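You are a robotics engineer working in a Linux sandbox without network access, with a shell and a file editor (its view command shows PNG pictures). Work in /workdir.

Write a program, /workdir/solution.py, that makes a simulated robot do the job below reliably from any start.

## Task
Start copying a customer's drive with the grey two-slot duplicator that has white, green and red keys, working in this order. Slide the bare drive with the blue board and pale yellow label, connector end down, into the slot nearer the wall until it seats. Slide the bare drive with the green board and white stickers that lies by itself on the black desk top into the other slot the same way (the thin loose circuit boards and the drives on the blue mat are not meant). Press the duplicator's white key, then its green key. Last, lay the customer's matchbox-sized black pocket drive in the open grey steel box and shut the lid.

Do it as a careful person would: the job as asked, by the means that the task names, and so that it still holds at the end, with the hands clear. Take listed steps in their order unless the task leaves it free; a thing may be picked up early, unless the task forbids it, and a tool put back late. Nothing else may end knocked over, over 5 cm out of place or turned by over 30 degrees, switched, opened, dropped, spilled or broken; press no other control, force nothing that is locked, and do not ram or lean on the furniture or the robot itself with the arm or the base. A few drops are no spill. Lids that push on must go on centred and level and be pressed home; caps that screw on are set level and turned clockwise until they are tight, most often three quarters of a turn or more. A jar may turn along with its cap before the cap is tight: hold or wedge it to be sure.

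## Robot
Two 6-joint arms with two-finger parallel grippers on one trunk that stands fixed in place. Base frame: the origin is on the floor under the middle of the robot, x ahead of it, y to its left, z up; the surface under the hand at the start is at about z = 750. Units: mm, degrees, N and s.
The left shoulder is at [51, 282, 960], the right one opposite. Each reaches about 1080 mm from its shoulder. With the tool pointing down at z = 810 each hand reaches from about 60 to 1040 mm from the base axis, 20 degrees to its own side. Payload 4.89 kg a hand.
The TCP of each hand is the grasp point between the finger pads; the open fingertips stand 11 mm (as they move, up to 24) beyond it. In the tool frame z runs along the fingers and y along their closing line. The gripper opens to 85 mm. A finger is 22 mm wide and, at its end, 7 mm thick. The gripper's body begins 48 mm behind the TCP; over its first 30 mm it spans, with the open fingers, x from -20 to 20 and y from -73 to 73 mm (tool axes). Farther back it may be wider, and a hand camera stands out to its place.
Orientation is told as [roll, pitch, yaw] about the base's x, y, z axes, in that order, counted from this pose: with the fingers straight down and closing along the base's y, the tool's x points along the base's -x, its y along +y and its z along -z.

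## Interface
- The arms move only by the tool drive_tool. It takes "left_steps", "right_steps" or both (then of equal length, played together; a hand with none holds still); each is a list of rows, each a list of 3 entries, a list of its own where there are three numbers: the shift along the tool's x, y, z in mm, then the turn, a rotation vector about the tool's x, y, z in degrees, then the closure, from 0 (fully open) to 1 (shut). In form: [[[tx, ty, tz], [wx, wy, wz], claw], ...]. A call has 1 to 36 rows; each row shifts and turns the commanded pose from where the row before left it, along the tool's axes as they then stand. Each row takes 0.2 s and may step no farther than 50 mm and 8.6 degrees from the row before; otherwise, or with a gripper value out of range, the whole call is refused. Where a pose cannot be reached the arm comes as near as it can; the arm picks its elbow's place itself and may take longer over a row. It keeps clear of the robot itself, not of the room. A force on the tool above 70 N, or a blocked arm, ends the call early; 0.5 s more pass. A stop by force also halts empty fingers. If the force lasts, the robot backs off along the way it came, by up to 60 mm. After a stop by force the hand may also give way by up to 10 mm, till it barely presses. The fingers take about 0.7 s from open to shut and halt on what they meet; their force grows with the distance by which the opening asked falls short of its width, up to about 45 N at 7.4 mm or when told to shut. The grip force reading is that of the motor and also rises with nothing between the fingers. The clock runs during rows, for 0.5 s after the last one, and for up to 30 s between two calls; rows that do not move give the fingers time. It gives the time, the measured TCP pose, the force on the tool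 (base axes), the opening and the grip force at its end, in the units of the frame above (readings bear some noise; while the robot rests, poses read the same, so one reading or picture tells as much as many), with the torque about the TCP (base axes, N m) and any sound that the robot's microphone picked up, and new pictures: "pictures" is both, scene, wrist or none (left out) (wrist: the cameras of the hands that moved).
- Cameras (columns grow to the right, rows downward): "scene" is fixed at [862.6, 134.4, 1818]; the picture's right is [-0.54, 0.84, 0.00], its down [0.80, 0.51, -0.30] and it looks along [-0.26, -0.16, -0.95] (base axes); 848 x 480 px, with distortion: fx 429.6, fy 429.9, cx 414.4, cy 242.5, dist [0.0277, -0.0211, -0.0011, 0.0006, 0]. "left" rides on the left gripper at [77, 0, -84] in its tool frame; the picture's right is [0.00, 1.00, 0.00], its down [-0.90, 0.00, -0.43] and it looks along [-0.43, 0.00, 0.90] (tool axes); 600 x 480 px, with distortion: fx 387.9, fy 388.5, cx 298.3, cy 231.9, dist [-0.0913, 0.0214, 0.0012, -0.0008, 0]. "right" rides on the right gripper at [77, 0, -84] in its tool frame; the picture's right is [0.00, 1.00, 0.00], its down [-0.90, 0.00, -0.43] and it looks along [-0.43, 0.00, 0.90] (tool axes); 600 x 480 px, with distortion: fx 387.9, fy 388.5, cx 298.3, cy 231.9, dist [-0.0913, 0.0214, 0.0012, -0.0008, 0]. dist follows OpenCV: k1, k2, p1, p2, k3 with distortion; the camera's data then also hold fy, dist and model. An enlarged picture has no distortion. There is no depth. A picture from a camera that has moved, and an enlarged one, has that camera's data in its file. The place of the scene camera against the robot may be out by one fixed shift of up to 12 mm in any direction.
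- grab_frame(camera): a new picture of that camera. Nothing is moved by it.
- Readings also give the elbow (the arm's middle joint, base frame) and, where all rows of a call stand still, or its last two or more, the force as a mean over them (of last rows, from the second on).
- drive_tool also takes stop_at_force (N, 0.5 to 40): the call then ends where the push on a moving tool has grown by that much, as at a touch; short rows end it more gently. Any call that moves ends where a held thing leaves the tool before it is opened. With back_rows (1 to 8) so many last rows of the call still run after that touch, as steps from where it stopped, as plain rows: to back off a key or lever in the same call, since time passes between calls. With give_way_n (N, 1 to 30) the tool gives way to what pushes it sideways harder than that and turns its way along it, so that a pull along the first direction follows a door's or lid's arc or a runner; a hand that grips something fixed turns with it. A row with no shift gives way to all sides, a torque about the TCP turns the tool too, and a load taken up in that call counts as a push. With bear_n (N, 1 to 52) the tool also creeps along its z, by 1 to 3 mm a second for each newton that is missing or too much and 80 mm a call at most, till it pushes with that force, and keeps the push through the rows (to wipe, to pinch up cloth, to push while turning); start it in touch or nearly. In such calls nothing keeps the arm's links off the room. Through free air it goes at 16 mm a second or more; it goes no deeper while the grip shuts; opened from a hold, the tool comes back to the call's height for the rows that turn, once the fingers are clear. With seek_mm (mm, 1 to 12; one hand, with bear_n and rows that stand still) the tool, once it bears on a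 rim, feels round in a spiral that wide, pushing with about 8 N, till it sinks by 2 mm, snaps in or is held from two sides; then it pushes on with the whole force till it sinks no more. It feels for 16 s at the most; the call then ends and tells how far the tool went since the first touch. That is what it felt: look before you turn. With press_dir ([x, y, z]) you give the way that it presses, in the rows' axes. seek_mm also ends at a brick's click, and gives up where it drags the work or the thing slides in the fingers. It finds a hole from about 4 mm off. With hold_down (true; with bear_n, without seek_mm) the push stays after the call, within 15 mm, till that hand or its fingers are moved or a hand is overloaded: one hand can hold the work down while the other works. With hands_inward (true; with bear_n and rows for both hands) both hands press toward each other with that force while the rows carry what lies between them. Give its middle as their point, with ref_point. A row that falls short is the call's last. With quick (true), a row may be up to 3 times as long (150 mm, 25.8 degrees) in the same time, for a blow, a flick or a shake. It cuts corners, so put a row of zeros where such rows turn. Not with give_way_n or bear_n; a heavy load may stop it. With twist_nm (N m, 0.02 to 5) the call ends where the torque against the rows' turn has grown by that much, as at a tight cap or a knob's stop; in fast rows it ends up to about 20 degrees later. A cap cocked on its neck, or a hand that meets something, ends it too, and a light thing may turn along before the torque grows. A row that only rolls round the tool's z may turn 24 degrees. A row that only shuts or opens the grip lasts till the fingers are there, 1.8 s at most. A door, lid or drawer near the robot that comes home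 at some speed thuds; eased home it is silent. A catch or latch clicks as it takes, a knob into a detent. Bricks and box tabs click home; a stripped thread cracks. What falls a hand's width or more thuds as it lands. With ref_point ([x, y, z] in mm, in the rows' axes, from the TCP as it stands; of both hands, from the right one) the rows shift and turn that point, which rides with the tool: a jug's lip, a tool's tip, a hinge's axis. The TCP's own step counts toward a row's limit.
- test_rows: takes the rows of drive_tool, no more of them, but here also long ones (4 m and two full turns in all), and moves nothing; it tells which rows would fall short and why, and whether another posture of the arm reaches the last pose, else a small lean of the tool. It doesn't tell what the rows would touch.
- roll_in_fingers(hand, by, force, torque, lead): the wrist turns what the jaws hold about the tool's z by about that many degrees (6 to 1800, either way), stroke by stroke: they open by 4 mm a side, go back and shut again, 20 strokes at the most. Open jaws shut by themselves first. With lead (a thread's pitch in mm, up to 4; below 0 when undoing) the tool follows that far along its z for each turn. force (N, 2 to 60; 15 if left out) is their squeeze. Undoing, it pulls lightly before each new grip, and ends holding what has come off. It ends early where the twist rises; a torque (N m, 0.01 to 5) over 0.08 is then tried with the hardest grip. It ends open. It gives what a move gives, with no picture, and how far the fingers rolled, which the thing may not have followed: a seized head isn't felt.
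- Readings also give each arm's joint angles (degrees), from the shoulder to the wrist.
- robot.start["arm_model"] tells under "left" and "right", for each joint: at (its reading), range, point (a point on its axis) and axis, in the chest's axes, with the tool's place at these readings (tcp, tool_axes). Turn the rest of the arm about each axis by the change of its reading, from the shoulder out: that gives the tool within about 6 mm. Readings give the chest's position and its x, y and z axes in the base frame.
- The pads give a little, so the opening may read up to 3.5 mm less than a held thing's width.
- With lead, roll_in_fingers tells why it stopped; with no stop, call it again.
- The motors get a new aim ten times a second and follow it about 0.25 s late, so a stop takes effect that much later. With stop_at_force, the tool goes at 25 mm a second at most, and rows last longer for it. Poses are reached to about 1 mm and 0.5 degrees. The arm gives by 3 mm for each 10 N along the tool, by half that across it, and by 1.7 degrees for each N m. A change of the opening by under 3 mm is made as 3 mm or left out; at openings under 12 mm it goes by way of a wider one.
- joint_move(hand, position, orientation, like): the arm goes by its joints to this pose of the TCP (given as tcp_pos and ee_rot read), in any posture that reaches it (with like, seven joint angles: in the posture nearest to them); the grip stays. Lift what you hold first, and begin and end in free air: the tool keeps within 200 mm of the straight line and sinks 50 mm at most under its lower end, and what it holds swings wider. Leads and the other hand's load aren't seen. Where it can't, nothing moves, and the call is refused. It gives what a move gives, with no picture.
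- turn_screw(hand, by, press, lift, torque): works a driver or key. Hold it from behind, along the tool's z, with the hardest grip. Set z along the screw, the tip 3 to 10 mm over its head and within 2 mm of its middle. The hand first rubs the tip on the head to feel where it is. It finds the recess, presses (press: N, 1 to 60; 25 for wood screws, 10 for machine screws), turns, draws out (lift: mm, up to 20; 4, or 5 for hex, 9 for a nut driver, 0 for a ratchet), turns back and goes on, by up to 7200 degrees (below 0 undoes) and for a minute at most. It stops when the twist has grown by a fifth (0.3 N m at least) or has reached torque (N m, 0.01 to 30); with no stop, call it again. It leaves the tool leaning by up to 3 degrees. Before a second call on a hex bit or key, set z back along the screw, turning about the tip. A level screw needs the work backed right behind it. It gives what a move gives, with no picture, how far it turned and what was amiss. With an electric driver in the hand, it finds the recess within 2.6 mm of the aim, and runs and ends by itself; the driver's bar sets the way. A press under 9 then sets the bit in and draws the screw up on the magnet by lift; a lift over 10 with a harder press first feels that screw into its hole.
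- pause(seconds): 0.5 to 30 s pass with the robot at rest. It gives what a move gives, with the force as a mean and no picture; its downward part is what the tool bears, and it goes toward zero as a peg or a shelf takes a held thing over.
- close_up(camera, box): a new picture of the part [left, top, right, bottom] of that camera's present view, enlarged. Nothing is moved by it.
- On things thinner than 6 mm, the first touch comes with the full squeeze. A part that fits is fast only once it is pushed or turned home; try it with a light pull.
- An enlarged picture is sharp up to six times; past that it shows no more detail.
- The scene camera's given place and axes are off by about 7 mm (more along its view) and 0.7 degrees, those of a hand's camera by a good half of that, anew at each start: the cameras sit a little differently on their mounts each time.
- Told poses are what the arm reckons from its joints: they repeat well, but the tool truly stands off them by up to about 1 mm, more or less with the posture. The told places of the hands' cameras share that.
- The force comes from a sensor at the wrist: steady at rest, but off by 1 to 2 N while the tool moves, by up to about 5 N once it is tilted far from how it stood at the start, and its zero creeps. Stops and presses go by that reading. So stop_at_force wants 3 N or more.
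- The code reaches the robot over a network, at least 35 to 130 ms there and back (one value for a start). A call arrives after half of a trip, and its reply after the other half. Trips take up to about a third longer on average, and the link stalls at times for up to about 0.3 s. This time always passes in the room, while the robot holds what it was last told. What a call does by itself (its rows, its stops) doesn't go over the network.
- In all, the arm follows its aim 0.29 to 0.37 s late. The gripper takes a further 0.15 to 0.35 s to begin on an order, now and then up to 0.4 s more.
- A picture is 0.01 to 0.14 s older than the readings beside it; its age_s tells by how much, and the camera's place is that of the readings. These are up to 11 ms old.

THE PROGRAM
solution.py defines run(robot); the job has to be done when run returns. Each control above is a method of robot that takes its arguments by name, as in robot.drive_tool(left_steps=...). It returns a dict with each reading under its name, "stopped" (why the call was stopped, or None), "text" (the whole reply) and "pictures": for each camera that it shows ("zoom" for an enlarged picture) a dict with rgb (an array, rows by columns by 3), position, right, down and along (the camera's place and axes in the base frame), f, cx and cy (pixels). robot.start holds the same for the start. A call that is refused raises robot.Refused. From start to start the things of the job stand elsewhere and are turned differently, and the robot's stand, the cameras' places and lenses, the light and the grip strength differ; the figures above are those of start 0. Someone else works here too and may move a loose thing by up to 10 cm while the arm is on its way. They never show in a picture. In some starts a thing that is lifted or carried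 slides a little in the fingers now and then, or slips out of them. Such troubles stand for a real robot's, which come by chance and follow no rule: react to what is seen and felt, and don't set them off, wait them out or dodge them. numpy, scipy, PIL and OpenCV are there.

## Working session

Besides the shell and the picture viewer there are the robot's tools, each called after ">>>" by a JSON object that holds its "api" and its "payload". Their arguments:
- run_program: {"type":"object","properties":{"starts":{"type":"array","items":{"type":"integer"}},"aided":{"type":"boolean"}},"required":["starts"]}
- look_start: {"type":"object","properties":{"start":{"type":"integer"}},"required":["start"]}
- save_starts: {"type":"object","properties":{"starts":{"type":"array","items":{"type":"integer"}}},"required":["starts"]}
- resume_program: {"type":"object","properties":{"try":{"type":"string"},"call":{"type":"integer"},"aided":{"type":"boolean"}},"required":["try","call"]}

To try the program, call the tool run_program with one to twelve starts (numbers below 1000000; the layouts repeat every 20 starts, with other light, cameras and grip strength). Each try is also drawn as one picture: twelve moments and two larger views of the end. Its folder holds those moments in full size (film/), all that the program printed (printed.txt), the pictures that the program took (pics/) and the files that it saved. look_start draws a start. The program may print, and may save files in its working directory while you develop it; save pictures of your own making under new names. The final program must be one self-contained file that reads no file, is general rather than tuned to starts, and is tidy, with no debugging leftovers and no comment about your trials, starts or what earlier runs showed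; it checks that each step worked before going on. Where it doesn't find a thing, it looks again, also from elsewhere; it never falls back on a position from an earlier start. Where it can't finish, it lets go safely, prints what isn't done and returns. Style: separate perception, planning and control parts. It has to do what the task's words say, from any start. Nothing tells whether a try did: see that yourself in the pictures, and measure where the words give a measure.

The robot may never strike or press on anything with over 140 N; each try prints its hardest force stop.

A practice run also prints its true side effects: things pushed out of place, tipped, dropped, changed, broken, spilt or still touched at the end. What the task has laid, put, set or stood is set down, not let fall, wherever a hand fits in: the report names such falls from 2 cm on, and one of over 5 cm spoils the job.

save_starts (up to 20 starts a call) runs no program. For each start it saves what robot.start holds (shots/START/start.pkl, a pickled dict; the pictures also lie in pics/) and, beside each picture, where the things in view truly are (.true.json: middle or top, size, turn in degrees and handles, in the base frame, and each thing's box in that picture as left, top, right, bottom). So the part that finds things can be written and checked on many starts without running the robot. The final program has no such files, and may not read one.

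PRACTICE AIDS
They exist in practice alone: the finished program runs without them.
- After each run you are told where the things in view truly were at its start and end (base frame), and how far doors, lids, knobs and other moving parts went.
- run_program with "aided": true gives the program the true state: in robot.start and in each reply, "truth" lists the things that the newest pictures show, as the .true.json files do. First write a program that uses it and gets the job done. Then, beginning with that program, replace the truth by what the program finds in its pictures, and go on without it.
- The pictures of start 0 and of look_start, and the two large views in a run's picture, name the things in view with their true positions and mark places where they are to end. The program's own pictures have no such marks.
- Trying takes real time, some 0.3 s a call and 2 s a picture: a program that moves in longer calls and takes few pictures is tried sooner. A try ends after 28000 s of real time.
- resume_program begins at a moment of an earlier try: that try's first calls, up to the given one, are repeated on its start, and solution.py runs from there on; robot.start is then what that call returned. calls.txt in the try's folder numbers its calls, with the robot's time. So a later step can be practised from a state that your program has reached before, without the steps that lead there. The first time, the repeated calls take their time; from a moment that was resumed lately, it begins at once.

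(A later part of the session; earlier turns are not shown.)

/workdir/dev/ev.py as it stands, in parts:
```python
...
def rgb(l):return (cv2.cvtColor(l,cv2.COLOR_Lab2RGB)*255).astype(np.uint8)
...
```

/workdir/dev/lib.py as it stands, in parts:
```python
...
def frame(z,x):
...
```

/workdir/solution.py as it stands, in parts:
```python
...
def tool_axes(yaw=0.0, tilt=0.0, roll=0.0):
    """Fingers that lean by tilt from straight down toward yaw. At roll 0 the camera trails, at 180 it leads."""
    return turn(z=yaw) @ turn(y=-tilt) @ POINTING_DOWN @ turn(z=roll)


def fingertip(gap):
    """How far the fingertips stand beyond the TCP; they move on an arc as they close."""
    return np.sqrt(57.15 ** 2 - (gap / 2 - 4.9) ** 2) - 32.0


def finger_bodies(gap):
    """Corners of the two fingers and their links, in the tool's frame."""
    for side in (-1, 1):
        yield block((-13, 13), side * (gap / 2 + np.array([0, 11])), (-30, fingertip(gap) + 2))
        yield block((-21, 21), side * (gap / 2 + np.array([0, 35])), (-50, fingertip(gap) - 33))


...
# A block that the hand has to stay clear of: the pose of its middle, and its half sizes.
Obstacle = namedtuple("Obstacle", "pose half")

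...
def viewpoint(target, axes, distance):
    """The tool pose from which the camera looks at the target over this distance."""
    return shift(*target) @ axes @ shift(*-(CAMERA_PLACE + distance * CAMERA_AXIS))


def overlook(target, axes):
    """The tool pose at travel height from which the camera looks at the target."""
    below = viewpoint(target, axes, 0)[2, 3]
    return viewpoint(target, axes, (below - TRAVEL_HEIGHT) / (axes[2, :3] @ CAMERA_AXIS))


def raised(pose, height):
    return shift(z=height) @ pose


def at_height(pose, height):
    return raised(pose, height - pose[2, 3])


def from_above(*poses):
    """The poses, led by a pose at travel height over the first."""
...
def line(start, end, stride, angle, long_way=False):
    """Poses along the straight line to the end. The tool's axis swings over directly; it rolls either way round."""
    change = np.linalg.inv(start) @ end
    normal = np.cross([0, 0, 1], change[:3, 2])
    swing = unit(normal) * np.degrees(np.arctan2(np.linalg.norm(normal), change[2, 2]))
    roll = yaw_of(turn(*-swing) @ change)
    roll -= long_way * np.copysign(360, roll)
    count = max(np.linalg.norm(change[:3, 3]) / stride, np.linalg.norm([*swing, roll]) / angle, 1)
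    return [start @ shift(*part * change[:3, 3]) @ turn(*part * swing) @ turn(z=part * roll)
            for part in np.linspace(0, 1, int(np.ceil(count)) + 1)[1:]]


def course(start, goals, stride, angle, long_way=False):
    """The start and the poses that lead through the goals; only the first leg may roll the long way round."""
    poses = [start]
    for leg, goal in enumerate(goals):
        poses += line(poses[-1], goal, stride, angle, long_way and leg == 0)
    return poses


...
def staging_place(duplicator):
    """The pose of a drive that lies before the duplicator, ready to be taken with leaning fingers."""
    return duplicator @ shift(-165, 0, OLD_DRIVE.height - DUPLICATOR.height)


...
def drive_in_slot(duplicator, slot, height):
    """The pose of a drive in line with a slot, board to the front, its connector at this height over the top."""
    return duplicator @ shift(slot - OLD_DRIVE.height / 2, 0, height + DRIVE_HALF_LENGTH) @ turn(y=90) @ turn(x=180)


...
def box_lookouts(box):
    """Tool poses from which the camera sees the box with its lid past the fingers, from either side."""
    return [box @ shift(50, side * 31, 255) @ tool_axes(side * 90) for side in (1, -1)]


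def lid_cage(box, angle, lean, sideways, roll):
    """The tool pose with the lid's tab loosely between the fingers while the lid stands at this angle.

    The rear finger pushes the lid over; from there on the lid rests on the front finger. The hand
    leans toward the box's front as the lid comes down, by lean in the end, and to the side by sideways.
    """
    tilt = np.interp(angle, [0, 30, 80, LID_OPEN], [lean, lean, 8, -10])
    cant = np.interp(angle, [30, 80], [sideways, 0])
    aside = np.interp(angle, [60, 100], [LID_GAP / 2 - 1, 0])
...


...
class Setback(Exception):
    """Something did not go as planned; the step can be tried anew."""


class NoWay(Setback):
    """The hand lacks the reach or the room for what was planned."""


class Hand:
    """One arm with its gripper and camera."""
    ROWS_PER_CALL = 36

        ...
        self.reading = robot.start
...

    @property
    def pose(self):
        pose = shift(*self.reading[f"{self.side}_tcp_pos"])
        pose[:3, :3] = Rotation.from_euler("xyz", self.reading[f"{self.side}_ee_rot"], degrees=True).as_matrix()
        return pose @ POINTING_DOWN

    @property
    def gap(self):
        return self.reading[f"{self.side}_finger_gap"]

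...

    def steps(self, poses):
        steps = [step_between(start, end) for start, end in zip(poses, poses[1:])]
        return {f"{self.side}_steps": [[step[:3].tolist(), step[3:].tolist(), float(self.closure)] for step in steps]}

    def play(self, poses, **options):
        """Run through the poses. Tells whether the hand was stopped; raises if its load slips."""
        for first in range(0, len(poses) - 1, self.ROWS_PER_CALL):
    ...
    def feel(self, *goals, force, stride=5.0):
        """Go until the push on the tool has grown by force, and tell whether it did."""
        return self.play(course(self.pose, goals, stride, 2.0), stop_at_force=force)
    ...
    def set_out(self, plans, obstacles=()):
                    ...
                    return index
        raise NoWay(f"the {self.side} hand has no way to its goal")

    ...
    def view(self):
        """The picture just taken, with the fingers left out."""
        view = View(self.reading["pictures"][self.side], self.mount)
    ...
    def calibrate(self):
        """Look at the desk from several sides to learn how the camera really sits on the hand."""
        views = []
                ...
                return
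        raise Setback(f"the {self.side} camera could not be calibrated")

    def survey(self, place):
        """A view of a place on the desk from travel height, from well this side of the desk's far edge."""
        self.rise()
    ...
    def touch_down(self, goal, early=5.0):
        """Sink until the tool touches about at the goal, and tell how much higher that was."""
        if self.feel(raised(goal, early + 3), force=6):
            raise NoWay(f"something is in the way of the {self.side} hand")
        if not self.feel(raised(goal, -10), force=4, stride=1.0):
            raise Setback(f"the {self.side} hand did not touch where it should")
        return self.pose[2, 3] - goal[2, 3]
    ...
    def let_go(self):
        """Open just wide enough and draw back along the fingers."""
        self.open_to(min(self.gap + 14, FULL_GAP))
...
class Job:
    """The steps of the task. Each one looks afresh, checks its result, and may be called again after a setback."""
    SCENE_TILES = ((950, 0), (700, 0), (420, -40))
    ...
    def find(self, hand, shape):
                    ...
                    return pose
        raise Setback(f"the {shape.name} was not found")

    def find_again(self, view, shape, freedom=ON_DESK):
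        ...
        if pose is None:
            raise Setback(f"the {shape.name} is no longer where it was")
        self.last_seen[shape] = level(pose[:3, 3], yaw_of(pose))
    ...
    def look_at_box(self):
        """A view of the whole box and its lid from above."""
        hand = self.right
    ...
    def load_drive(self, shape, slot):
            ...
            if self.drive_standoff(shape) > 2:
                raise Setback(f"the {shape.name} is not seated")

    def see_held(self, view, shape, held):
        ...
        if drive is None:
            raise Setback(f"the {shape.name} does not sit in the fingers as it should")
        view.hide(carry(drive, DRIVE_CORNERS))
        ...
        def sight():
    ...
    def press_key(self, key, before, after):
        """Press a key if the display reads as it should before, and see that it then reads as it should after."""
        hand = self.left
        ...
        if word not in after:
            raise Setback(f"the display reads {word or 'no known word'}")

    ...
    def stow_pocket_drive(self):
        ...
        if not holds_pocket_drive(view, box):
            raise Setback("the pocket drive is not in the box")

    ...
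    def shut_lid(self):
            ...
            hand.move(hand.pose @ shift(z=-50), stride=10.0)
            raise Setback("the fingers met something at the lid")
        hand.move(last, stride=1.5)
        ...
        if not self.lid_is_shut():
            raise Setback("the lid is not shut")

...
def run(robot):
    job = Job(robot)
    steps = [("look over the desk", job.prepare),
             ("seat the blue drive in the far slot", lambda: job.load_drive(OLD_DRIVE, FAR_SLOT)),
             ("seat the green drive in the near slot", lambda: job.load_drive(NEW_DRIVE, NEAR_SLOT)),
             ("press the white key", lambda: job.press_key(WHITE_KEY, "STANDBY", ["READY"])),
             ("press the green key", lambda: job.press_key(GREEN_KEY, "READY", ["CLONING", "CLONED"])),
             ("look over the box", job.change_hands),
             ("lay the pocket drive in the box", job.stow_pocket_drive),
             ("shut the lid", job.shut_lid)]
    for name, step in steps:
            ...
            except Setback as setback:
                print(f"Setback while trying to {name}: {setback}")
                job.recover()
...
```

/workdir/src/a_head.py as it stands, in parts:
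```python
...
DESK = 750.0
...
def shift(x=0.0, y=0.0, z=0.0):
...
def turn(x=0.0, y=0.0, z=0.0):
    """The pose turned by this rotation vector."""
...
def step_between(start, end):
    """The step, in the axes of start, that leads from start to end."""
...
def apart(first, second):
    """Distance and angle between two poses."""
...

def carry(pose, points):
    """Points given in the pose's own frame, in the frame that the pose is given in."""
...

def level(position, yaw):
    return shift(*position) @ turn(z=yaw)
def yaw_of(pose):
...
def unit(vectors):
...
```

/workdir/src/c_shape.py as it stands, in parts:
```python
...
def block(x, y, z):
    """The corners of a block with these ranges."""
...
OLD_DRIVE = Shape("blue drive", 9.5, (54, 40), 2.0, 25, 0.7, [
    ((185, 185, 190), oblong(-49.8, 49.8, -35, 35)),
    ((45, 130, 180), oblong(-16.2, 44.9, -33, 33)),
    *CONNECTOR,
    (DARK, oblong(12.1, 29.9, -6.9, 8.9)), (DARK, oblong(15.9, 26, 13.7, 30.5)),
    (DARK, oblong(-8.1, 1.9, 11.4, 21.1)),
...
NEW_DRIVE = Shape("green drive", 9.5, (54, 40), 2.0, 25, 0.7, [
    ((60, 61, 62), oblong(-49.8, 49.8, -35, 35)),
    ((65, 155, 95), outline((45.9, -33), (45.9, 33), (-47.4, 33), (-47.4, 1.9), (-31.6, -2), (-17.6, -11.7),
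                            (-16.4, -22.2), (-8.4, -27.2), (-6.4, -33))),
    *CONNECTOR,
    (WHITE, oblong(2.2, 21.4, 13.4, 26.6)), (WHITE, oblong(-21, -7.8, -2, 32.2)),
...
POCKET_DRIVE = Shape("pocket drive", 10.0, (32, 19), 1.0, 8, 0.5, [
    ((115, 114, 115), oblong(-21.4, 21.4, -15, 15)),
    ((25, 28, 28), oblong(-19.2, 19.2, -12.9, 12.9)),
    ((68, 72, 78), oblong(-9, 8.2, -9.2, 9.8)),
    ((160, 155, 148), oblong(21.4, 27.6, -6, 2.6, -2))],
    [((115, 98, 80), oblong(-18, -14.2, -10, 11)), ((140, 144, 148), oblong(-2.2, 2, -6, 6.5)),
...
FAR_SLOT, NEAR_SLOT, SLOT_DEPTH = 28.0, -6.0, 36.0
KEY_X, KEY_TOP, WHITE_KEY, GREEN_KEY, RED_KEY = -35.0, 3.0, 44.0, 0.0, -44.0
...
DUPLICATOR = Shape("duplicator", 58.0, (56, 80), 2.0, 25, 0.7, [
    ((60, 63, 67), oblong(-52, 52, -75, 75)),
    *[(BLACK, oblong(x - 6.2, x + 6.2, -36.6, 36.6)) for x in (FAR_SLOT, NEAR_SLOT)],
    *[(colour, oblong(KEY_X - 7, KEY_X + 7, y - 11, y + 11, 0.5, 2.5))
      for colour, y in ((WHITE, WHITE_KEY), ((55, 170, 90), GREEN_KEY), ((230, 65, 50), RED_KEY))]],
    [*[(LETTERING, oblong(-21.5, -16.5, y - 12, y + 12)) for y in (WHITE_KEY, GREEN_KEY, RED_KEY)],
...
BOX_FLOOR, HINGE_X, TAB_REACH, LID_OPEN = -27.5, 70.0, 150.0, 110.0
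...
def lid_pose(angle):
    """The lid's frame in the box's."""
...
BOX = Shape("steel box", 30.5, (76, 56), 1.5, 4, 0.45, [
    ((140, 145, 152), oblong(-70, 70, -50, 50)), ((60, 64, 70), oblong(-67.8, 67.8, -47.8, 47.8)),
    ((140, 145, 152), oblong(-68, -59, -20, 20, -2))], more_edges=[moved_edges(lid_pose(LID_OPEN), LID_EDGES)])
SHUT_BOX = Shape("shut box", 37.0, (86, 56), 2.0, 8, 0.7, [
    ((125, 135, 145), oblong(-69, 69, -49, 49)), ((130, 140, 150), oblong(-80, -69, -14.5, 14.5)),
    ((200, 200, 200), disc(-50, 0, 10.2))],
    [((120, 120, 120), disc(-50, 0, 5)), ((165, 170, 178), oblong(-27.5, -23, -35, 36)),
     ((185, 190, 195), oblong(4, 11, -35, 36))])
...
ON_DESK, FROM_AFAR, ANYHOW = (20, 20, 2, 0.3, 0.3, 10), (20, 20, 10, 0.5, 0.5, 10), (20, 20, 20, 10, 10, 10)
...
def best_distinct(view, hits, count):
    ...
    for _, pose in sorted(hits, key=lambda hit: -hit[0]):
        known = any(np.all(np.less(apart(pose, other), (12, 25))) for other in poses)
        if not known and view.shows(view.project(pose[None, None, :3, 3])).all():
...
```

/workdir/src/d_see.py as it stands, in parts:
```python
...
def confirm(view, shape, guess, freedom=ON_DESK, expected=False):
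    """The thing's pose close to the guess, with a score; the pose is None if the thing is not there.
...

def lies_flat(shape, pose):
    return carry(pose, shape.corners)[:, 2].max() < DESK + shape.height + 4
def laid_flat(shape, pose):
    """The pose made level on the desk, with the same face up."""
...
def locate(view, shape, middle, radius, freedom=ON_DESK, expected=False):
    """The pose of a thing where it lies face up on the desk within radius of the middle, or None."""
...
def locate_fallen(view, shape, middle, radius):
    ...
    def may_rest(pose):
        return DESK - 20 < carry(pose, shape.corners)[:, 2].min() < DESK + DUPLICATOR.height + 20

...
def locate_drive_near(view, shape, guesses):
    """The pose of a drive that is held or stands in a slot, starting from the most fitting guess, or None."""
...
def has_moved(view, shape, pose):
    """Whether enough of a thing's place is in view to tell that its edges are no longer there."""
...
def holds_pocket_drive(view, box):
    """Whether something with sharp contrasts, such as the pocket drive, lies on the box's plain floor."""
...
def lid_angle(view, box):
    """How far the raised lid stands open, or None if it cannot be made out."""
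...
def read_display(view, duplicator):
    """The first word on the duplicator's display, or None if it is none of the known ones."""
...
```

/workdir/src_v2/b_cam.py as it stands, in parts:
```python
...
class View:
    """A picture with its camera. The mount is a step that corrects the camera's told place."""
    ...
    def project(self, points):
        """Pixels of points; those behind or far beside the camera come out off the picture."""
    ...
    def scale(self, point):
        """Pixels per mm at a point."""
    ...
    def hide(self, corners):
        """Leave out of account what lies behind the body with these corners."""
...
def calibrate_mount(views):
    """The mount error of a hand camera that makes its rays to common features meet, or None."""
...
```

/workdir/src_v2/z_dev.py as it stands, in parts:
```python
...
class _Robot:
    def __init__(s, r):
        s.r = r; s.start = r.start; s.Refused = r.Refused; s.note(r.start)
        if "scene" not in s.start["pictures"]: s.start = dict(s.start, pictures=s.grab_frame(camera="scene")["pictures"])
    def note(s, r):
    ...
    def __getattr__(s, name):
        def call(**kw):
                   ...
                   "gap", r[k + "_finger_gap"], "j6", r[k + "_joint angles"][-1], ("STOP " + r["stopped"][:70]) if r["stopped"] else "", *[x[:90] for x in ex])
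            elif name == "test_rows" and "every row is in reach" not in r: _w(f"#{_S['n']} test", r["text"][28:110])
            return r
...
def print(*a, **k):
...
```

```bash
cd /workdir; grep -h -i "leant\|lean" runs/*/log.txt runs/*/calls.txt 2>/dev/null | cut -c1-400 | sort | uniq | head; grep -n -B4 -A3 "blocked" runs/018_start110/log.txt | cut -c1-330 | head -40; head -20 runs/018_start110/calls.txt | cut -c1-200
```

```text
#213 t336 r move<close_in<take n1 [ 912.6 -117.8  895.6] [ 0.2 -0.6 -3.3] F [-0.1  0.4  0. ] gap 46.4 j6 14.2  the right forearm leant on something, up to 41 N hardest press of base, trunk or arm so far: 41 N
#215 t338 r move<close_in<take n3 [ 915.2 -117.1  894.1] [ 0.2 -1.3 -3.1] F [-0.2  0.4 -0.6] gap 46.4 j6 14.1 STOP stopped in row 2 (right hand): the arm was blocked (forearm on somethi the right forearm leant on something, up to 75 N hardest press of base, trunk or arm so far: 72 N stops so far: 1
#217 t339 r move<rise<recover n4 [ 815.6 -118.2  995.9] [ 0.4 -1.3 -3.2] F [-0.2  0.  -0.5] gap 46.4 j6 15.5  the right forearm leant on something, up to 11 N hardest press of base, trunk or arm so far: 72 N stops so far: 1
#227 t356 r move<close_in<take n2 [ 913.  -119.3  893.7] [ 0.1 -0.6 -3.4] F [ 0.1  0.5 -0.2] gap 46.4 j6 14.3  the right forearm leant on something, up to 33 N hardest press of base, trunk or arm so far: 72 N stops so far: 1
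#229 t358 r move<close_in<take n3 [ 914.7 -117.3  890.8] [ 0.2 -1.7 -3.1] F [ 0.   1.3 -0.3] gap 46.4 j6 14.2 STOP stopped in row 3 (right hand): the arm was blocked (forearm on somethi the right forearm leant on something, up to 74 N hardest press of base, trunk or arm so far: 72 N stops so far: 2
#231 t360 r move<rise<recover n4 [ 816.7 -118.4  996. ] [ 0.2 -1.4 -3.2] F [ 0.1 -0.2 -0.1] gap 46.4 j6 15.5  the right forearm leant on something, up to 15 N hardest press of base, trunk or arm so far: 72 N stops so far: 2
#241 t376 r move<close_in<take n1 [ 911.6 -121.5  893.3] [-0.2  0.2 -3.7] F [0.2 0.6 0.1] gap 46.4 j6 14.5 STOP stopped in row 1 (right hand): the arm was blocked (forearm on somethi the right forearm leant on something, up to 19 N hardest press of base, trunk or arm so far: 72 N stops so far: 3
#42 t90 r move<_run_module_as_main n30 [691.7 -20.9 812.1] [  0.  -44.4 179.9] F [ 5.1  1.6 -0.4] gap 29.6 j6 -167.0  right hand out of reach, approached as far as the arm can: row 26 (row 26: joint 3 at its  the right forearm leant on something, up to 9 N
#96 t182 l feel<_run_module_as_main n9 [738.  104.9 825.2] [ -1.4 -65.4   1. ] F [ 2.9 -1.5 -2.3] gap 69.7 j6 9.2 STOP stopped in row 9 (left hand): the arm was blocked (forearm on somethin the left forearm leant on something, up to 80 N hardest press of base, trunk or arm so far: 79 N stops so far: 1
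172-#210 t332 r open_to<take<stow_pocket_drive n3 [749.1 -92.  999.1] [ 0.  -3.5  0.2] F [-0.2  0.2  0.2] gap 46.4 j6 15.4 
173-#212 t334 r move<set_out<take n5 [ 911.1 -122.7  920.7] [ 0.3 -0.2 -3.4] F [-0.6  0.  -0.1] gap 46.0 j6 14.1 
174-#213 t336 r move<close_in<take n1 [ 912.6 -117.8  895.6] [ 0.2 -0.6 -3.3] F [-0.1  0.4  0. ] gap 46.4 j6 14.2  the right forearm leant on something, up to 41 N hardest press of base, trunk or arm so far: 41 N
175-    p48 pocket drive OK like 0.73 sup 0.87 shown 1.00 moved [ 0.6 -0.6 -0.1  0.  -0.  -0.1] err [ 0.2 -2.4 -0.1  0.  -0.   0.5]
176:#215 t338 r move<close_in<take n3 [ 915.2 -117.1  894.1] [ 0.2 -1.3 -3.1] F [-0.2  0.4 -0.6] gap 46.4 j6 14.1 STOP stopped in row 2 (right hand): the arm was blocked (forearm on somethi the right forearm leant on something, up to 75 N hardest press of base, trunk or arm so far: 72 N stops so far: 1
177:PRINT Setback while trying to lay the pocket drive in the box: the right arm was stopped: stopped in row 2 (right hand): the arm was blocked (forearm on something outside); the commanded pose is now the measured one
178-#216 test  row 1 (row 1: joint 3 at its end (1 is at the shoulder); short by 68.0 mm and 0.0
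179-#217 t339 r move<rise<recover n4 [ 815.6 -118.2  995.9] [ 0.4 -1.3 -3.2] F [-0.2  0.  -0.5] gap 46.4 j6 15.5  the right forearm leant on something, up to 11 N hardest press of base, trunk or arm so far: 72 N stops so far: 1
180-#219 t342 r move<set_out<look_at_box n10 [ 432.3  -83.2 1037. ] [-0.2  0.  51.2] F [ 0.5  0.7 -0.1] gap 46.4 j6 -24.4  hardest press of base, trunk or arm so far: 72 N stops so far: 1
--
184-#224 t352 r open_to<take<stow_pocket_drive n3 [ 787.7 -121.2  999.2] [ 0.1 -7.9  0.2] F [-0.3  0.4 -0.1] gap 46.4 j6 12.7  hardest press of base, trunk or arm so far: 72 N stops so far: 1
185-#226 t354 r move<set_out<take n4 [ 911.3 -121.6  922.5] [ 0.2 -0.1 -3.6] F [ 0.   0.5 -0.1] gap 46.4 j6 14.4  hardest press of base, trunk or arm so far: 72 N stops so far: 1
186-#227 t356 r move<close_in<take n2 [ 913.  -119.3  893.7] [ 0.1 -0.6 -3.4] F [ 0.1  0.5 -0.2] gap 46.4 j6 14.3  the right forearm leant on something, up to 33 N hardest press of base, trunk or arm so far: 72 N stops so far: 1
187-    p51 pocket drive OK like 0.74 sup 0.92 shown 1.00 moved [ 0.7 -0.1  0.1  0.  -0.   0.2] err [ 0.3 -2.3  0.1  0.  -0.   0.6]
188:#229 t358 r move<close_in<take n3 [ 914.7 -117.3  890.8] [ 0.2 -1.7 -3.1] F [ 0.   1.3 -0.3] gap 46.4 j6 14.2 STOP stopped in row 3 (right hand): the arm was blocked (forearm on somethi the right forearm leant on something, up to 74 N hardest press of base, trunk or arm so far: 72 N stops so far: 2
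189:PRINT Setback while trying to lay the pocket drive in the box: the right arm was stopped: stopped in row 3 (right hand): the arm was blocked (forearm on something outside); the commanded pose is now the measured one
190-#230 test  row 1 (row 1: joint 3 at its end (1 is at the shoulder); short by 61.0 mm and 0.0
191-#231 t360 r move<rise<recover n4 [ 816.7 -118.4  996. ] [ 0.2 -1.4 -3.2] F [ 0.1 -0.2 -0.1] gap 46.4 j6 15.5  the right forearm leant on something, up to 15 N hardest press of base, trunk or arm so far: 72 N stops so far: 2
192-#233 t363 r move<set_out<look_at_box n10 [ 431.9  -83.2 1036.6] [ 0.  -0.1 51.4] F [-0.4  0.6 -0.1] gap 46.4 j6 -24.7  hardest press of base, trunk or arm so far: 72 N stops so far: 2
--
194-#236 t367 r move<set_out<survey n9 [ 787.5 -122.5  998.7] [-0.2 -7.8  0.1] F [-0.4  0.5  0.6] gap 46.4 j6 12.8  hardest press of base, trunk or arm so far: 72 N stops so far: 2
195-    p53 pocket drive OK like 0.68 sup 0.77 shown 1.00 moved [-0.7  0.2  0.   0.  -0.   0.7] err [-0.4 -2.1  0.   0.  -0.   0.3]
196-#238 t373 r open_to<take<stow_pocket_drive n3 [ 787.1 -121.8  998.6] [ 0. -8.  0.] F [-0.3  0.2 -0.1] gap 46.4 j6 12.9  hardest press of base, trunk or arm so far: 72 N stops so far: 2
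197-#240 t375 r move<set_out<take n4 [ 911.7 -122.   921.9] [ 0.1 -0.2 -3.7] F [-0.1  0.4 -0.6] gap 46.4 j6 14.4  hardest press of base, trunk or arm so far: 72 N stops so far: 2
198:#241 t376 r move<close_in<take n1 [ 911.6 -121.5  893.3] [-0.2  0.2 -3.7] F [0.2 0.6 0.1] gap 46.4 j6 14.5 STOP stopped in row 1 (right hand): the arm was blocked (forearm on somethi the right forearm leant on something, up to 19 N hardest press of base, trunk or arm so far: 72 N stops so far: 3
199:PRINT Setback while trying to lay the pocket drive in the box: the right arm was stopped: stopped in row 1 (right hand): the arm was blocked (forearm on something outside); the commanded pose is now the measured one
200-#242 test  row 1 (row 1: joint 3 at its end (1 is at the shoulder); short by 83.0 mm and 0.0
201-#243 t378 r move<rise<recover n4 [ 812.8 -121.8  999.8] [-0.2  0.3 -3.7] F [-0.1  0.6  0.3] gap 46.4 j6 15.8  hardest press of base, trunk or arm so far: 72 N stops so far: 3
202-PRINT not done lay the pocket drive in the box
1 0.1 s test_rows
2 2.2 s drive_tool
3 2.4 s test_rows
4 4.1 s drive_tool
5 4.2 s close_up
6 24.8 s close_up
7 32.8 s close_up
8 38.6 s test_rows
9 41.2 s drive_tool
10 42.1 s drive_tool
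11 42.3 s test_rows
12 44.2 s drive_tool
13 45.1 s drive_tool
14 45.3 s test_rows
15 46.8 s drive_tool
16 47.7 s drive_tool
17 47.8 s test_rows
18 50.4 s drive_tool
19 51.3 s drive_tool
20 51.5 s test_rows
```

View /workdir/pics/a.png

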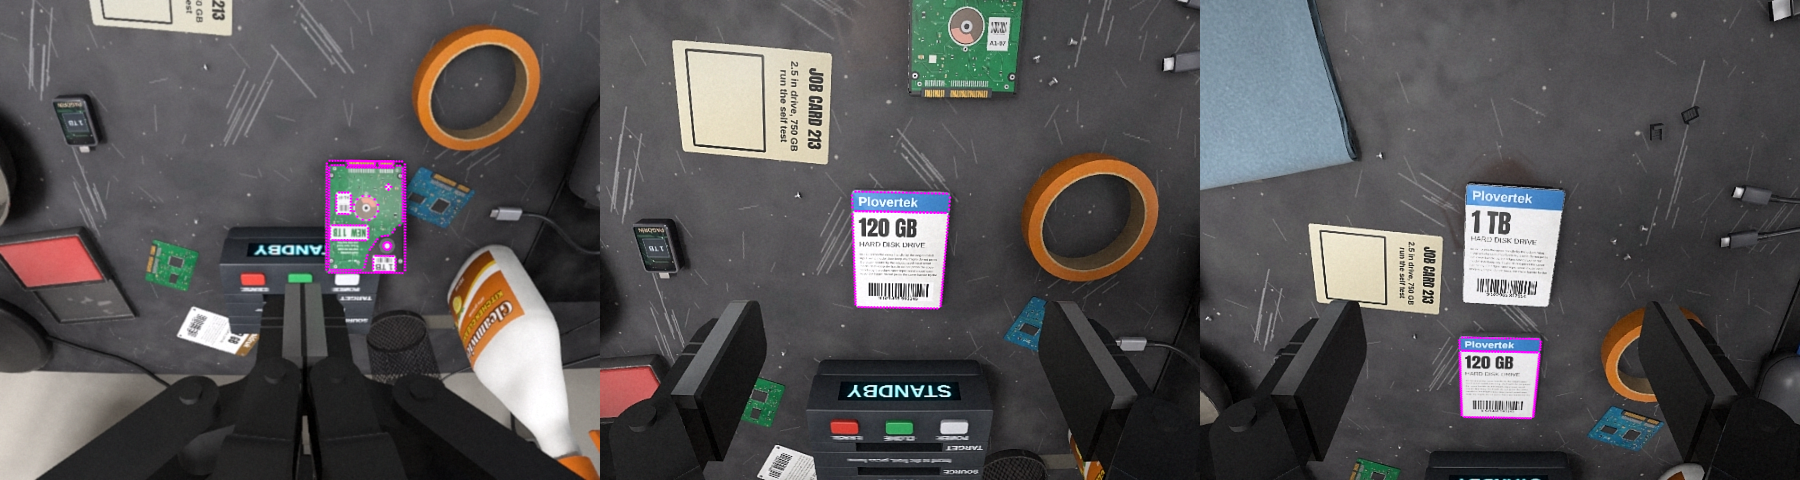

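```bash
cd /workdir; cat > src/e_plan.py <<'EOF'


# ======================================================================================
# Planning
# ======================================================================================

FULL_GAP, FINGER_HALF_WIDTH = 85.3, 11.0
CAMERA_PLACE, CAMERA_AXIS = np.array([77.0, 0.0, -84.0]), np.array([-0.43, 0.0, 0.903])
TRAVEL_HEIGHT = 1000.0
POINTING_DOWN = turn(y=180)
OPEN_GAPS = {OLD_DRIVE: 81.0, NEW_DRIVE: 81.0, POCKET_DRIVE: 46.0}
DRIVE_LIFTS, POCKET_LIFT = (25.0, 85.0, 140.0), 48.0
STAGING_X = -165.0
LID_GAP, LID_OVERLAP = 36.0, 14.0

# Places on the desk (x, and y toward the hand's own side) with the yaw, tilt and roll to view them with.
CALIBRATION_LOOKS = ((600, 130, 0, 0, 0), (770, -20, 0, 0, 0), (820, 40, 0, 22, 0), (680, 0, -55, -12, 0),
                     (660, 100, 15, 22, 180), (790, 30, 15, 45, 180))

# Tool poses to go through, later ones that only have to be in reach, and what was chosen to arrive at them.
Plan = namedtuple("Plan", "goals further choice", defaults=((), None))
# A held thing and its pose in the tool's frame.
Load = namedtuple("Load", "shape pose")


# The hand and its paths

def tool_axes(yaw=0.0, tilt=0.0, roll=0.0):
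    """Fingers that lean by tilt from straight down toward yaw. At roll 0 the camera trails, at 180 it leads."""
    return turn(z=yaw) @ turn(y=-tilt) @ POINTING_DOWN @ turn(z=roll)


def fingertip(gap):
    """How far the fingertips stand beyond the TCP; they move on an arc as they close."""
    return np.sqrt(57.15 ** 2 - (gap / 2 - 4.9) ** 2) - 32.0


def finger_bodies(gap):
    """Corners of the two fingers and their links, in the tool's frame."""
    for side in (-1, 1):
        yield block((-13, 13), side * (gap / 2 + np.array([0, 11])), (-30, fingertip(gap) + 2))
        yield block((-21, 21), side * (gap / 2 + np.array([0, 35])), (-50, fingertip(gap) - 33))


def holding(load, pose):
    """The tool pose that brings the load to this pose."""
    return pose @ np.linalg.inv(load.pose)


def touching(point, tilt):
    """The tool pose that sets the lowest edge of the shut, leaning fingertips on the origin of a level pose."""
    return point @ tool_axes(0, tilt) @ shift(-FINGER_HALF_WIDTH * np.sign(tilt), 0, -fingertip(0))


def viewpoint(target, axes, distance):
    """The tool pose from which the camera looks at the target over this distance."""
    return shift(*target) @ axes @ shift(*-(CAMERA_PLACE + distance * CAMERA_AXIS))


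def overlook(target, axes):
    """The tool pose at travel height from which the camera looks at the target."""
    below = viewpoint(target, axes, 0)[2, 3]
    return viewpoint(target, axes, (below - TRAVEL_HEIGHT) / (axes[2, :3] @ CAMERA_AXIS))


def backed_off(tool, distance):
    """The tool pose drawn back along the camera's line of sight."""
    return tool @ shift(*-distance * CAMERA_AXIS)


def line(start, end, stride, angle, long_way=False):
    """Poses along the straight line to the end. The tool's axis swings over directly; it rolls either way round."""
    change = np.linalg.inv(start) @ end
    normal = np.cross([0, 0, 1], change[:3, 2])
    swing = unit(normal) * np.degrees(np.arctan2(np.linalg.norm(normal), change[2, 2]))
    roll = yaw_of(turn(*-swing) @ change)
    roll -= long_way * np.copysign(360, roll)
    count = max(np.linalg.norm(change[:3, 3]) / stride, np.linalg.norm([*swing, roll]) / angle, 1)
    return [start @ shift(*part * change[:3, 3]) @ turn(*part * swing) @ turn(z=part * roll)
            for part in np.linspace(0, 1, int(np.ceil(count)) + 1)[1:]]


def course(start, goals, stride, angle, long_way=False):
    """The start and the poses that lead through the goals; only the first leg may roll the long way round."""
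    poses = [start]
    for leg, goal in enumerate(goals):
        poses += line(poses[-1], goal, stride, angle, long_way and leg == 0)
    return poses


# Keeping clear

# A block to stay clear of: the pose of its middle, and its half sizes.
Obstacle = namedtuple("Obstacle", "pose half")


def obstacle(pose, x, y, z):
    """The block with these ranges in the pose's frame."""
    return Obstacle(pose @ shift(*np.mean([x, y, z], axis=1)), np.ptp([x, y, z], axis=1) / 2)


def obstacles_of(shape, pose):
    """Blocks that fill a thing. The duplicator brings along the room taken by the lamp, monitor and bottle by it."""
    if shape is BOX:
        walls = [obstacle(pose, (66 * side, 70 * side), (-50, 50), (-30, 3)) for side in (-1, 1)]
        walls += [obstacle(pose, (-70, 70), (46 * side, 50 * side), (-30, 3)) for side in (-1, 1)]
        return [*walls, obstacle(pose, (-70, -58), (-20, 20), (-3, 1)),
                obstacle(pose @ lid_pose(LID_OPEN), (0, TAB_REACH + 5), (-58, 58), (-10, 10))]
    if shape is DUPLICATOR:
        abreast = shift(y=pose[1, 3])
        return [obstacle(pose, (-52, 52), (-75, 75), (-shape.height, -3)),
                obstacle(pose, (KEY_X - 7, KEY_X + 7), (RED_KEY - 11, WHITE_KEY + 11), (-3, KEY_TOP)),
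                obstacle(abreast @ shift(925, -428) @ turn(z=45), (-68, 68), (-68, 68), (1075, 1195)),
                obstacle(abreast, (785, 1200), (300, 900), (965, 1400)),
                obstacle(abreast, (990, 1100), (165, 280), (DESK, 1030))]
    return [obstacle(pose, *zip(shape.corners.min(axis=0), shape.corners.max(axis=0)))]


def finger_balls(gap):
    """Balls (x, y, z, radius) that fill the fingers and their links, in the tool's frame."""
    tip = fingertip(gap)
    pads = [(x, side * (gap / 2 + 3.5), tip - back, 4.5) for x in (-7, 7) for side in (-1, 1) for back in (4, 18)]
    links = [(0, side * (gap / 2 + out), tip - back, radius)
             for side in (-1, 1) for out, back, radius in ((8, 45, 13), (12, 70, 20))]
    return pads + links


def load_balls(load):
    """Balls that fill a held thing, in the tool's frame."""
    radius = load.shape.height / 2
    x, y, _ = np.linspace(load.shape.corners.min(axis=0) + radius, load.shape.corners.max(axis=0) - radius, 7).T
    return [(*middle, radius) for middle in carry(load.pose, block(x, y, [-radius]))]


def arm_balls(tool, outward):
    """Balls that fill the gripper's body, its camera, the wrist joints and the forearm's end, in the base frame."""
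    body = carry(tool, [(0, 0, -back) for back in (95, 135, 175, 215)])
    camera, wrist = carry(tool, [CAMERA_PLACE - 12 * CAMERA_AXIS, (0, 0, -242)])
    leftward = unit(np.cross([0, 0, 1], wrist - [51, 282 * outward, 0]))
    joint = wrist + 100 * unit(np.cross(leftward, tool[:3, 2]))
    return np.c_[[*body, camera, wrist, joint, joint + 127 * outward * leftward], [45, 45, 45, 45, 30, 55, 55, 82]]


class Room:
    """Tells where one arm can be. The fingers and their load may touch the desk; the rest stays over its clutter."""
    MARGIN, FINGER_FLOOR, ARM_FLOOR = 2.0, DESK - 3, DESK + 23

    def __init__(self, obstacles, outward, gap, load=None):
        self.frames = np.reshape([pose for pose, _ in obstacles], (-1, 4, 4))
        self.halves = np.reshape([half for _, half in obstacles], (-1, 1, 3))
        self.outward = outward
        self.riding = np.array(finger_balls(gap) + (load_balls(load) if load else []))

    def distances(self, tool):
        """How far each ball is from the desk and from each obstacle."""
        arm = arm_balls(tool, self.outward)
        middles = np.r_[carry(tool, self.riding[:, :3]), arm[:, :3]]
        floors = np.repeat([self.FINGER_FLOOR, self.ARM_FLOOR], [len(self.riding), len(arm)])
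        beyond = np.abs((middles - self.frames[:, None, :3, 3]) @ self.frames[:, :3, :3]) - self.halves
        outside = np.linalg.norm(np.maximum(beyond, 0), axis=2) + np.minimum(beyond.max(axis=2), 0)
        return np.vstack([middles[:, 2] - floors, outside]) - np.r_[self.riding[:, 3], arm[:, 3]]

    def admits(self, tool):
        return self.distances(tool).min() > self.MARGIN

    def lets_pass(self, poses):
        """Whether the arm can follow these poses. What is close at the first one only has to come no closer."""
        least = np.minimum(self.distances(poses[0]) - 0.5, self.MARGIN)
        return all(np.all(self.distances(pose) > least) for pose in poses[:0:-1])


# Gripping and carrying

# The fingers lean by tilt toward the thing's X, and come from its face or from its back.
Grip = namedtuple("Grip", "tilt roll from_back")


def grips(tilts, sides=(False, True)):
    """The grips with these tilts in which the camera leads, so that it sees the side that the fingers come from."""
    return [Grip(tilt, roll, from_back) for tilt in tilts for from_back in sides for roll in (0, 180)
            if tilt == 0 or (tilt > 0) == (roll == 180)]


SLOT_GRIPS = grips((35, 42, 55, 70), sides=[False])
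ALL_GRIPS = grips((0, 20, -20, 35, -35, 45, -45, 70, -70, 90, -90))


def grasp(shape, pose, grip, gap):
    """The tool pose with the fingers on both long sides of a thing, over its whole thickness."""
    face = pose @ shape.over if grip.from_back else pose
    along = -0.26 * shape.length * (grip.tilt / 90) ** 3
    rise = FINGER_HALF_WIDTH * abs(np.sin(np.radians(grip.tilt))) if abs(grip.tilt) <= 45 else shape.height / 2
    tips = face @ shift(along, 0, rise - shape.height)
    return tips @ tool_axes(0, grip.tilt, grip.roll) @ shift(z=-fingertip(gap))


def gripped(shape, grip):
    """The load that this grip makes of a thing."""
    return Load(shape, np.linalg.inv(grasp(shape, np.eye(4), grip, shape.width)))


def look_distances(shape, pose):
    """How far from its grasp the hand pauses to look at a thing."""
    return (110, 35) if lies_flat(shape, pose) else (60,)


def grip_plans(shape, pose, grip, onward=()):
    """Plans to come down on a thing with this grip, such that the hand could then take it through the onward poses."""
    tool, load = grasp(shape, pose, grip, OPEN_GAPS[shape]), gripped(shape, grip)
    post = backed_off(tool, look_distances(shape, pose)[0])
    rest = [holding(load, later) for later in onward[1:]]
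    for swing in low_routes(load, tool, onward[:1], DRIVE_LIFTS[0]) if onward else [[]]:
        for lead in (raised(post, 40), at_height(post, TRAVEL_HEIGHT)):
            yield Plan([lead, post, tool], swing + rest, (grip, onward))


def slipped_poses(tool, load):
    """Poses to which a held thing may have slid or pivoted between the finger pads."""
    return [tool @ shift(z=8) @ turn(y=angle) @ shift(z=-8) @ load.pose @ shift(along, 0, across)
            for angle in range(-24, 25, 6) for along in range(-16, 17, 4) for across in (-4, 0, 4)]


def low_routes(load, start, stops, lift):
    """Two series of tool poses that carry a load, this high over the desk, above the poses that are its stops.

    The load does all its turning on the way to the first stop, one way round or the other.
    """
    def lifted(pose, height):
        return holding(load, raised(pose, DESK + height - bottom_of(load.shape, pose)))

    origin = start @ load.pose
    first_lift = max(lift, bottom_of(load.shape, origin) - DESK + 12)
    first, last = (Rotation.from_matrix((tool @ POINTING_DOWN)[:3, :3]).as_euler("ZXY", degrees=True)
                   for tool in (start, holding(load, stops[0])))
    short = (last - first + 180) % 360 - 180
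    for change in (short, short - [np.copysign(360, short[0]), 0, 0]):
        route = []
        for part in np.linspace(0, 1, 7):
            yaw, cant, pitch = first + part * change
            pose = turn(z=yaw) @ turn(x=cant) @ turn(y=pitch) @ POINTING_DOWN @ load.pose
            pose[:3, 3] = (origin + part * (stops[0] - origin))[:3, 3]
            route.append(lifted(pose, first_lift + part * (lift - first_lift)))
        yield route + [lifted(stop, lift) for stop in stops[1:]]


def drag_plans(shape, pose, clearing, obstacles):
    """Plans to set the shut fingertips on a thing and slide it away from obstacles and toward a clear place."""
    def merit(way):
        room = Room(obstacles, 1, OPEN_GAPS[shape])
        distances = room.distances(shift(*way) @ grasp(shape, pose, ALL_GRIPS[0], OPEN_GAPS[shape]))
        return distances[1:, :len(room.riding)].min(initial=20) - 0.2 * apart(shift(*way) @ pose, clearing)[0]

    best = max((carry(turn(z=yaw), (40, 0, 0)) for yaw in range(0, 360, 30)), key=merit)
    top = shift(*carry(pose, (0, 0, -shape.height / 2))) @ shift(z=shape.height / 2)
    for tilt, yaw in itertools.product((0, 20, 35), (0, 45, -45, 90, -90)):
        touch = touching(top @ turn(z=yaw), tilt)
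        yield Plan([raised(touch, 120), raised(touch, 60)], [touch, shift(*best) @ touch])


# The duplicator

def staging_place(duplicator):
    """The pose of a drive that lies before the duplicator, ready to be taken with leaning fingers."""
    return duplicator @ shift(STAGING_X, 0, OLD_DRIVE.height - DUPLICATOR.height)


def drive_in_slot(duplicator, slot, height):
    """The pose of a drive in line with a slot, board to the front, its connector at this height over the top."""
    middle = shift(slot - OLD_DRIVE.height / 2, 0, height + OLD_DRIVE.length / 2)
    return duplicator @ middle @ turn(y=90) @ turn(x=180)


def way_into_slot(duplicator, slot, grip):
    """A drive's poses: before the duplicator with the hand upright, upright itself, over the slot, and seated."""
    return [staging_place(duplicator) @ shift(-15) @ turn(z=180) @ turn(y=grip.tilt),
            *[drive_in_slot(duplicator, *place) for place in ((-110, 18), (slot, 16), (slot, -SLOT_DEPTH))]]


def better_places(duplicator, drive):
    """Resting poses before the duplicator that bring a drive closer to being taken to its slot, the best first."""
    lying, standing = staging_place(duplicator), drive_in_slot(duplicator, STAGING_X, -DUPLICATOR.height)
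    for place in (lying, standing, standing @ OLD_DRIVE.over, lying @ OLD_DRIVE.over):
        if is_near(drive, place, 90, 12):
            return
        yield place
        yield shift(*-70 * duplicator[:3, 1]) @ place


def key_touch(duplicator, key):
    return touching(duplicator @ shift(KEY_X, key, KEY_TOP), 48)


# The box

def box_lookouts(box):
    """Tool poses from which the camera sees the box with its lid past the fingers, from either side."""
    return [box @ shift(50, side * 31, 255) @ tool_axes(side * 90) for side in (1, -1)]


def box_plans(load, start, box):
    """Plans to carry a thing low, round the lid and over a wall, and to lay it on the middle of the box's floor."""
    lying = laid_flat(load.shape, start @ load.pose)
    detours = [[], [(0, 120)], [(0, -120)], [(110, 150), (0, 120)], [(110, -150), (0, -120)]]
    for yaw, detour in itertools.product(sorted(range(-150, 181, 30), key=abs), detours):
        stops = [shift(*(box @ shift(*place) - lying)[:2, 3]) @ lying @ turn(z=yaw) for place in (*detour, (0, 0))]
        laid = raised(stops[-1], BOX.height + BOX_FLOOR)
        for route in low_routes(load, start, stops, POCKET_LIFT):
            yield Plan([*route, holding(load, laid)], choice=laid)


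def lid_cage(box, angle, lean, sideways, roll):
    """The tool pose with the lid's tab loosely between the fingers while the lid stands at this angle.

    The rear finger pushes the lid over; from there on the lid rests on the front finger. The hand
    leans toward the box's front as the lid comes down, by lean in the end, and to the side by sideways.
    """
    tilt = np.interp(angle, [0, 30, 80, LID_OPEN], [lean, lean, 8, -10])
    cant = np.interp(angle, [30, 80], [sideways, 0])
    aside = np.interp(angle, [60, 100], [LID_GAP / 2 - 1, 0])
    overlap = LID_OVERLAP - FINGER_HALF_WIDTH * abs(np.sin(np.radians(cant)))
    tab = box @ shift(*(lid_pose(angle) @ shift(TAB_REACH))[:3, 3])
    return tab @ tool_axes(0, tilt) @ turn(x=cant) @ shift(-aside, 0, overlap - fingertip(LID_GAP)) @ turn(z=roll)


def lid_plans(box, angle):
    """Plans to go along the lid's arc until it is nearly shut, out from under the tab, and away."""
    leans = ((35, 0), (28, 0), (30, 25), (30, -25), (20, 0), (20, 25), (20, -25), (12, 0))
    for (lean, sideways), roll in itertools.product(leans, (90, -90)):
        arc = [lid_cage(box, part, lean, sideways, roll) for part in (*np.linspace(angle, 8, 11), 1.5)]
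        free = shift(*-(5 + LID_OVERLAP * np.sin(np.radians(lean))) * box[:3, 0]) @ arc[-1]
        yield Plan([at_height(arc[0], TRAVEL_HEIGHT)], [*arc, free, raised(shift(*-5 * box[:3, 0]) @ free, 50)])
EOF
cat > src/f_hand.py <<'EOF'


# ======================================================================================
# Control
# ======================================================================================

class Setback(Exception):
    """Something did not go as planned; the step can be tried anew."""


class NoWay(Setback):
    """The hand lacks the reach or the room for what was planned."""


class HemmedIn(Setback):
    """The fingers met something before they were in place."""


class Desk:
    """What is known of the things on the desk."""

    def __init__(self):
        self.last_seen = {}
        self.left_at = {}  # For the things that have been handled: where they left the fingers.

    def __getitem__(self, shape):
        return self.last_seen[shape]

    def note(self, shape, pose):
        """Only a thing that has been handled can be anything but flat on the desk."""
        flat = shape not in self.left_at or lies_flat(shape, pose)
        self.last_seen[shape] = laid_flat(shape, pose) if flat else pose

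    def obstacles(self, apart_from=None):
        return [part for shape, pose in self.last_seen.items() if shape is not apart_from
                for part in obstacles_of(shape, pose)]


class Hand:
    """One arm with its gripper and camera."""
    ROWS_PER_CALL = 36

    def __init__(self, robot, side, desk):
        self.robot, self.side, self.desk = robot, side, desk
        self.outward = 1 if side == "left" else -1
        self.reading = robot.start
        self.closure = 1 - min(self.gap, FULL_GAP) / FULL_GAP
        self.mount = np.zeros(6)
        self.load = self.load_width = None
        self.trail = []  # The poses since the load was gripped.
        self.dead_ends = []  # The poses at which the arm met something.

    @property
    def pose(self):
        pose = shift(*self.reading[f"{self.side}_tcp_pos"])
        pose[:3, :3] = Rotation.from_euler("xyz", self.reading[f"{self.side}_ee_rot"], degrees=True).as_matrix()
        return pose @ POINTING_DOWN

    @property
    def gap(self):
        return self.reading[f"{self.side}_finger_gap"]

    # Moving

    def steps(self, poses):
        steps = [step_between(start, end) for start, end in zip(poses, poses[1:])]
        return {f"{self.side}_steps": [[step[:3].tolist(), step[3:].tolist(), float(self.closure)] for step in steps]}

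    def passed(self, poses):
        """Those of the poses that the hand has come through."""
        return poses[:np.argmin([np.hypot(*apart(self.pose, pose)) for pose in poses]) + 1]

    def play(self, poses, **options):
        """Run through the poses. Tells whether the hand was stopped; raises if its load slips."""
        for first in range(0, len(poses) - 1, self.ROWS_PER_CALL):
            part = poses[first:first + self.ROWS_PER_CALL + 1]
            self.reading = self.robot.drive_tool(**self.steps(part), **options)
            if self.load:
                self.trail += self.passed(part)[1:]
                self.check_load()
            if self.reading["stopped"] or "leant on" in self.reading["text"]:
                return True
        return False

    def check_load(self):
        if abs(self.gap - self.load_width) > 5:
            load, self.load = self.load, None
            self.desk.left_at[load.shape] = (self.pose @ load.pose)[:2, 3]
            self.hold_still(4)
            if self.gap > 3:
                self.load, self.load_width = load, self.gap
            raise Setback(f"the {load.shape.name} slipped in the fingers")

    def hold_still(self, rows, **options):
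        self.play([self.pose] * (rows + 1), **options)

    def move(self, *goals, stride=40.0, long_way=False):
        """Go through free air, more slowly with a load. If the arm does not get there, it goes back."""
        stride, angle = (min(stride, 25.0), 6.0) if self.load else (stride, 8.0)
        poses = course(self.pose, goals, stride, angle, long_way)
        if self.play(poses) or apart(self.pose, goals[-1])[0] > 8:
            self.dead_ends.append(self.pose)
            self.play(course(self.pose, self.passed(poses)[::-1], stride + 1, angle + 0.5))
            raise Setback(f"the {self.side} arm did not get through")

    def feel(self, *goals, force, stride=5.0):
        """Go until the push on the tool has grown by force, and tell whether it did."""
        return self.play(course(self.pose, goals, stride, 2.0), stop_at_force=force)

    def reaches(self, goals, long_way=False):
        try:
            answer = self.robot.test_rows(**self.steps(course(self.pose, goals, 400.0, 60.0, long_way)))
        except self.robot.Refused:
            return False
        return "every row is in reach" in answer

    def set_out(self, plans, upto=None):
        """Go through the goals, up to a given one, of the first plan that has room and is in reach; give that plan."""
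        room = Room(self.desk.obstacles(), self.outward, self.gap, self.load)
        dead_ends = [end for end in self.dead_ends if not is_near(end, self.pose, 40, 15)]
        for plan in plans:
            for long_way in (False, True) if room.lets_pass([self.pose, *plan.goals]) else ():
                poses = course(self.pose, plan.goals, 15.0, 10.0, long_way)
                if (room.lets_pass(poses) and not any(is_near(pose, end, 20, 8) for end in dead_ends for pose in poses)
                        and self.reaches([*plan.goals, *plan.further], long_way)):
                    self.move(*plan.goals[:upto], long_way=long_way)
                    return plan
        raise NoWay(f"the {self.side} hand has no way to its goal")

    def go_to_any(self, poses):
        self.set_out(Plan([pose]) for pose in poses)

    def rise(self, height=TRAVEL_HEIGHT):
        """Go straight up; toward the robot or back along the fingers as well if that cannot be done."""
        if self.pose[2, 3] < height - 5:
            above = at_height(self.pose, height)
            try:
                self.go_to_any([above, shift(-100) @ above, at_height(self.pose @ shift(z=-150), height)])
            except NoWay:
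                self.feel(above, force=10)

    def park(self):
        self.rise()
        self.go_to_any(shift(420, 420 * self.outward, height) @ tool_axes() for height in (1120, 1060))

    # Looking

    def look(self):
        self.hold_still(1, pictures="wrist")
        return self.view()

    def view(self):
        """The picture just taken, with the fingers left out."""
        view = View(self.reading["pictures"][self.side], self.mount)
        for body in finger_bodies(self.gap):
            view.hide(carry(self.pose, body))
        return view

    def calibrate(self):
        """Look at the desk from several sides to learn how the camera really sits on the hand."""
        views = []
        for back in (0, 70):
            for x, y, yaw, tilt, roll in CALIBRATION_LOOKS:
                post = overlook((x - back, y * self.outward, DESK), tool_axes(yaw * self.outward, tilt, roll))
                with suppress(NoWay):
                    self.go_to_any([post])
                    views.append(self.look())
            mount = calibrate_mount(views)
            if mount is not None:
                self.mount = mount
                return
        raise Setback(f"the {self.side} camera could not be calibrated")

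    def survey(self, place, yaw=0.0):
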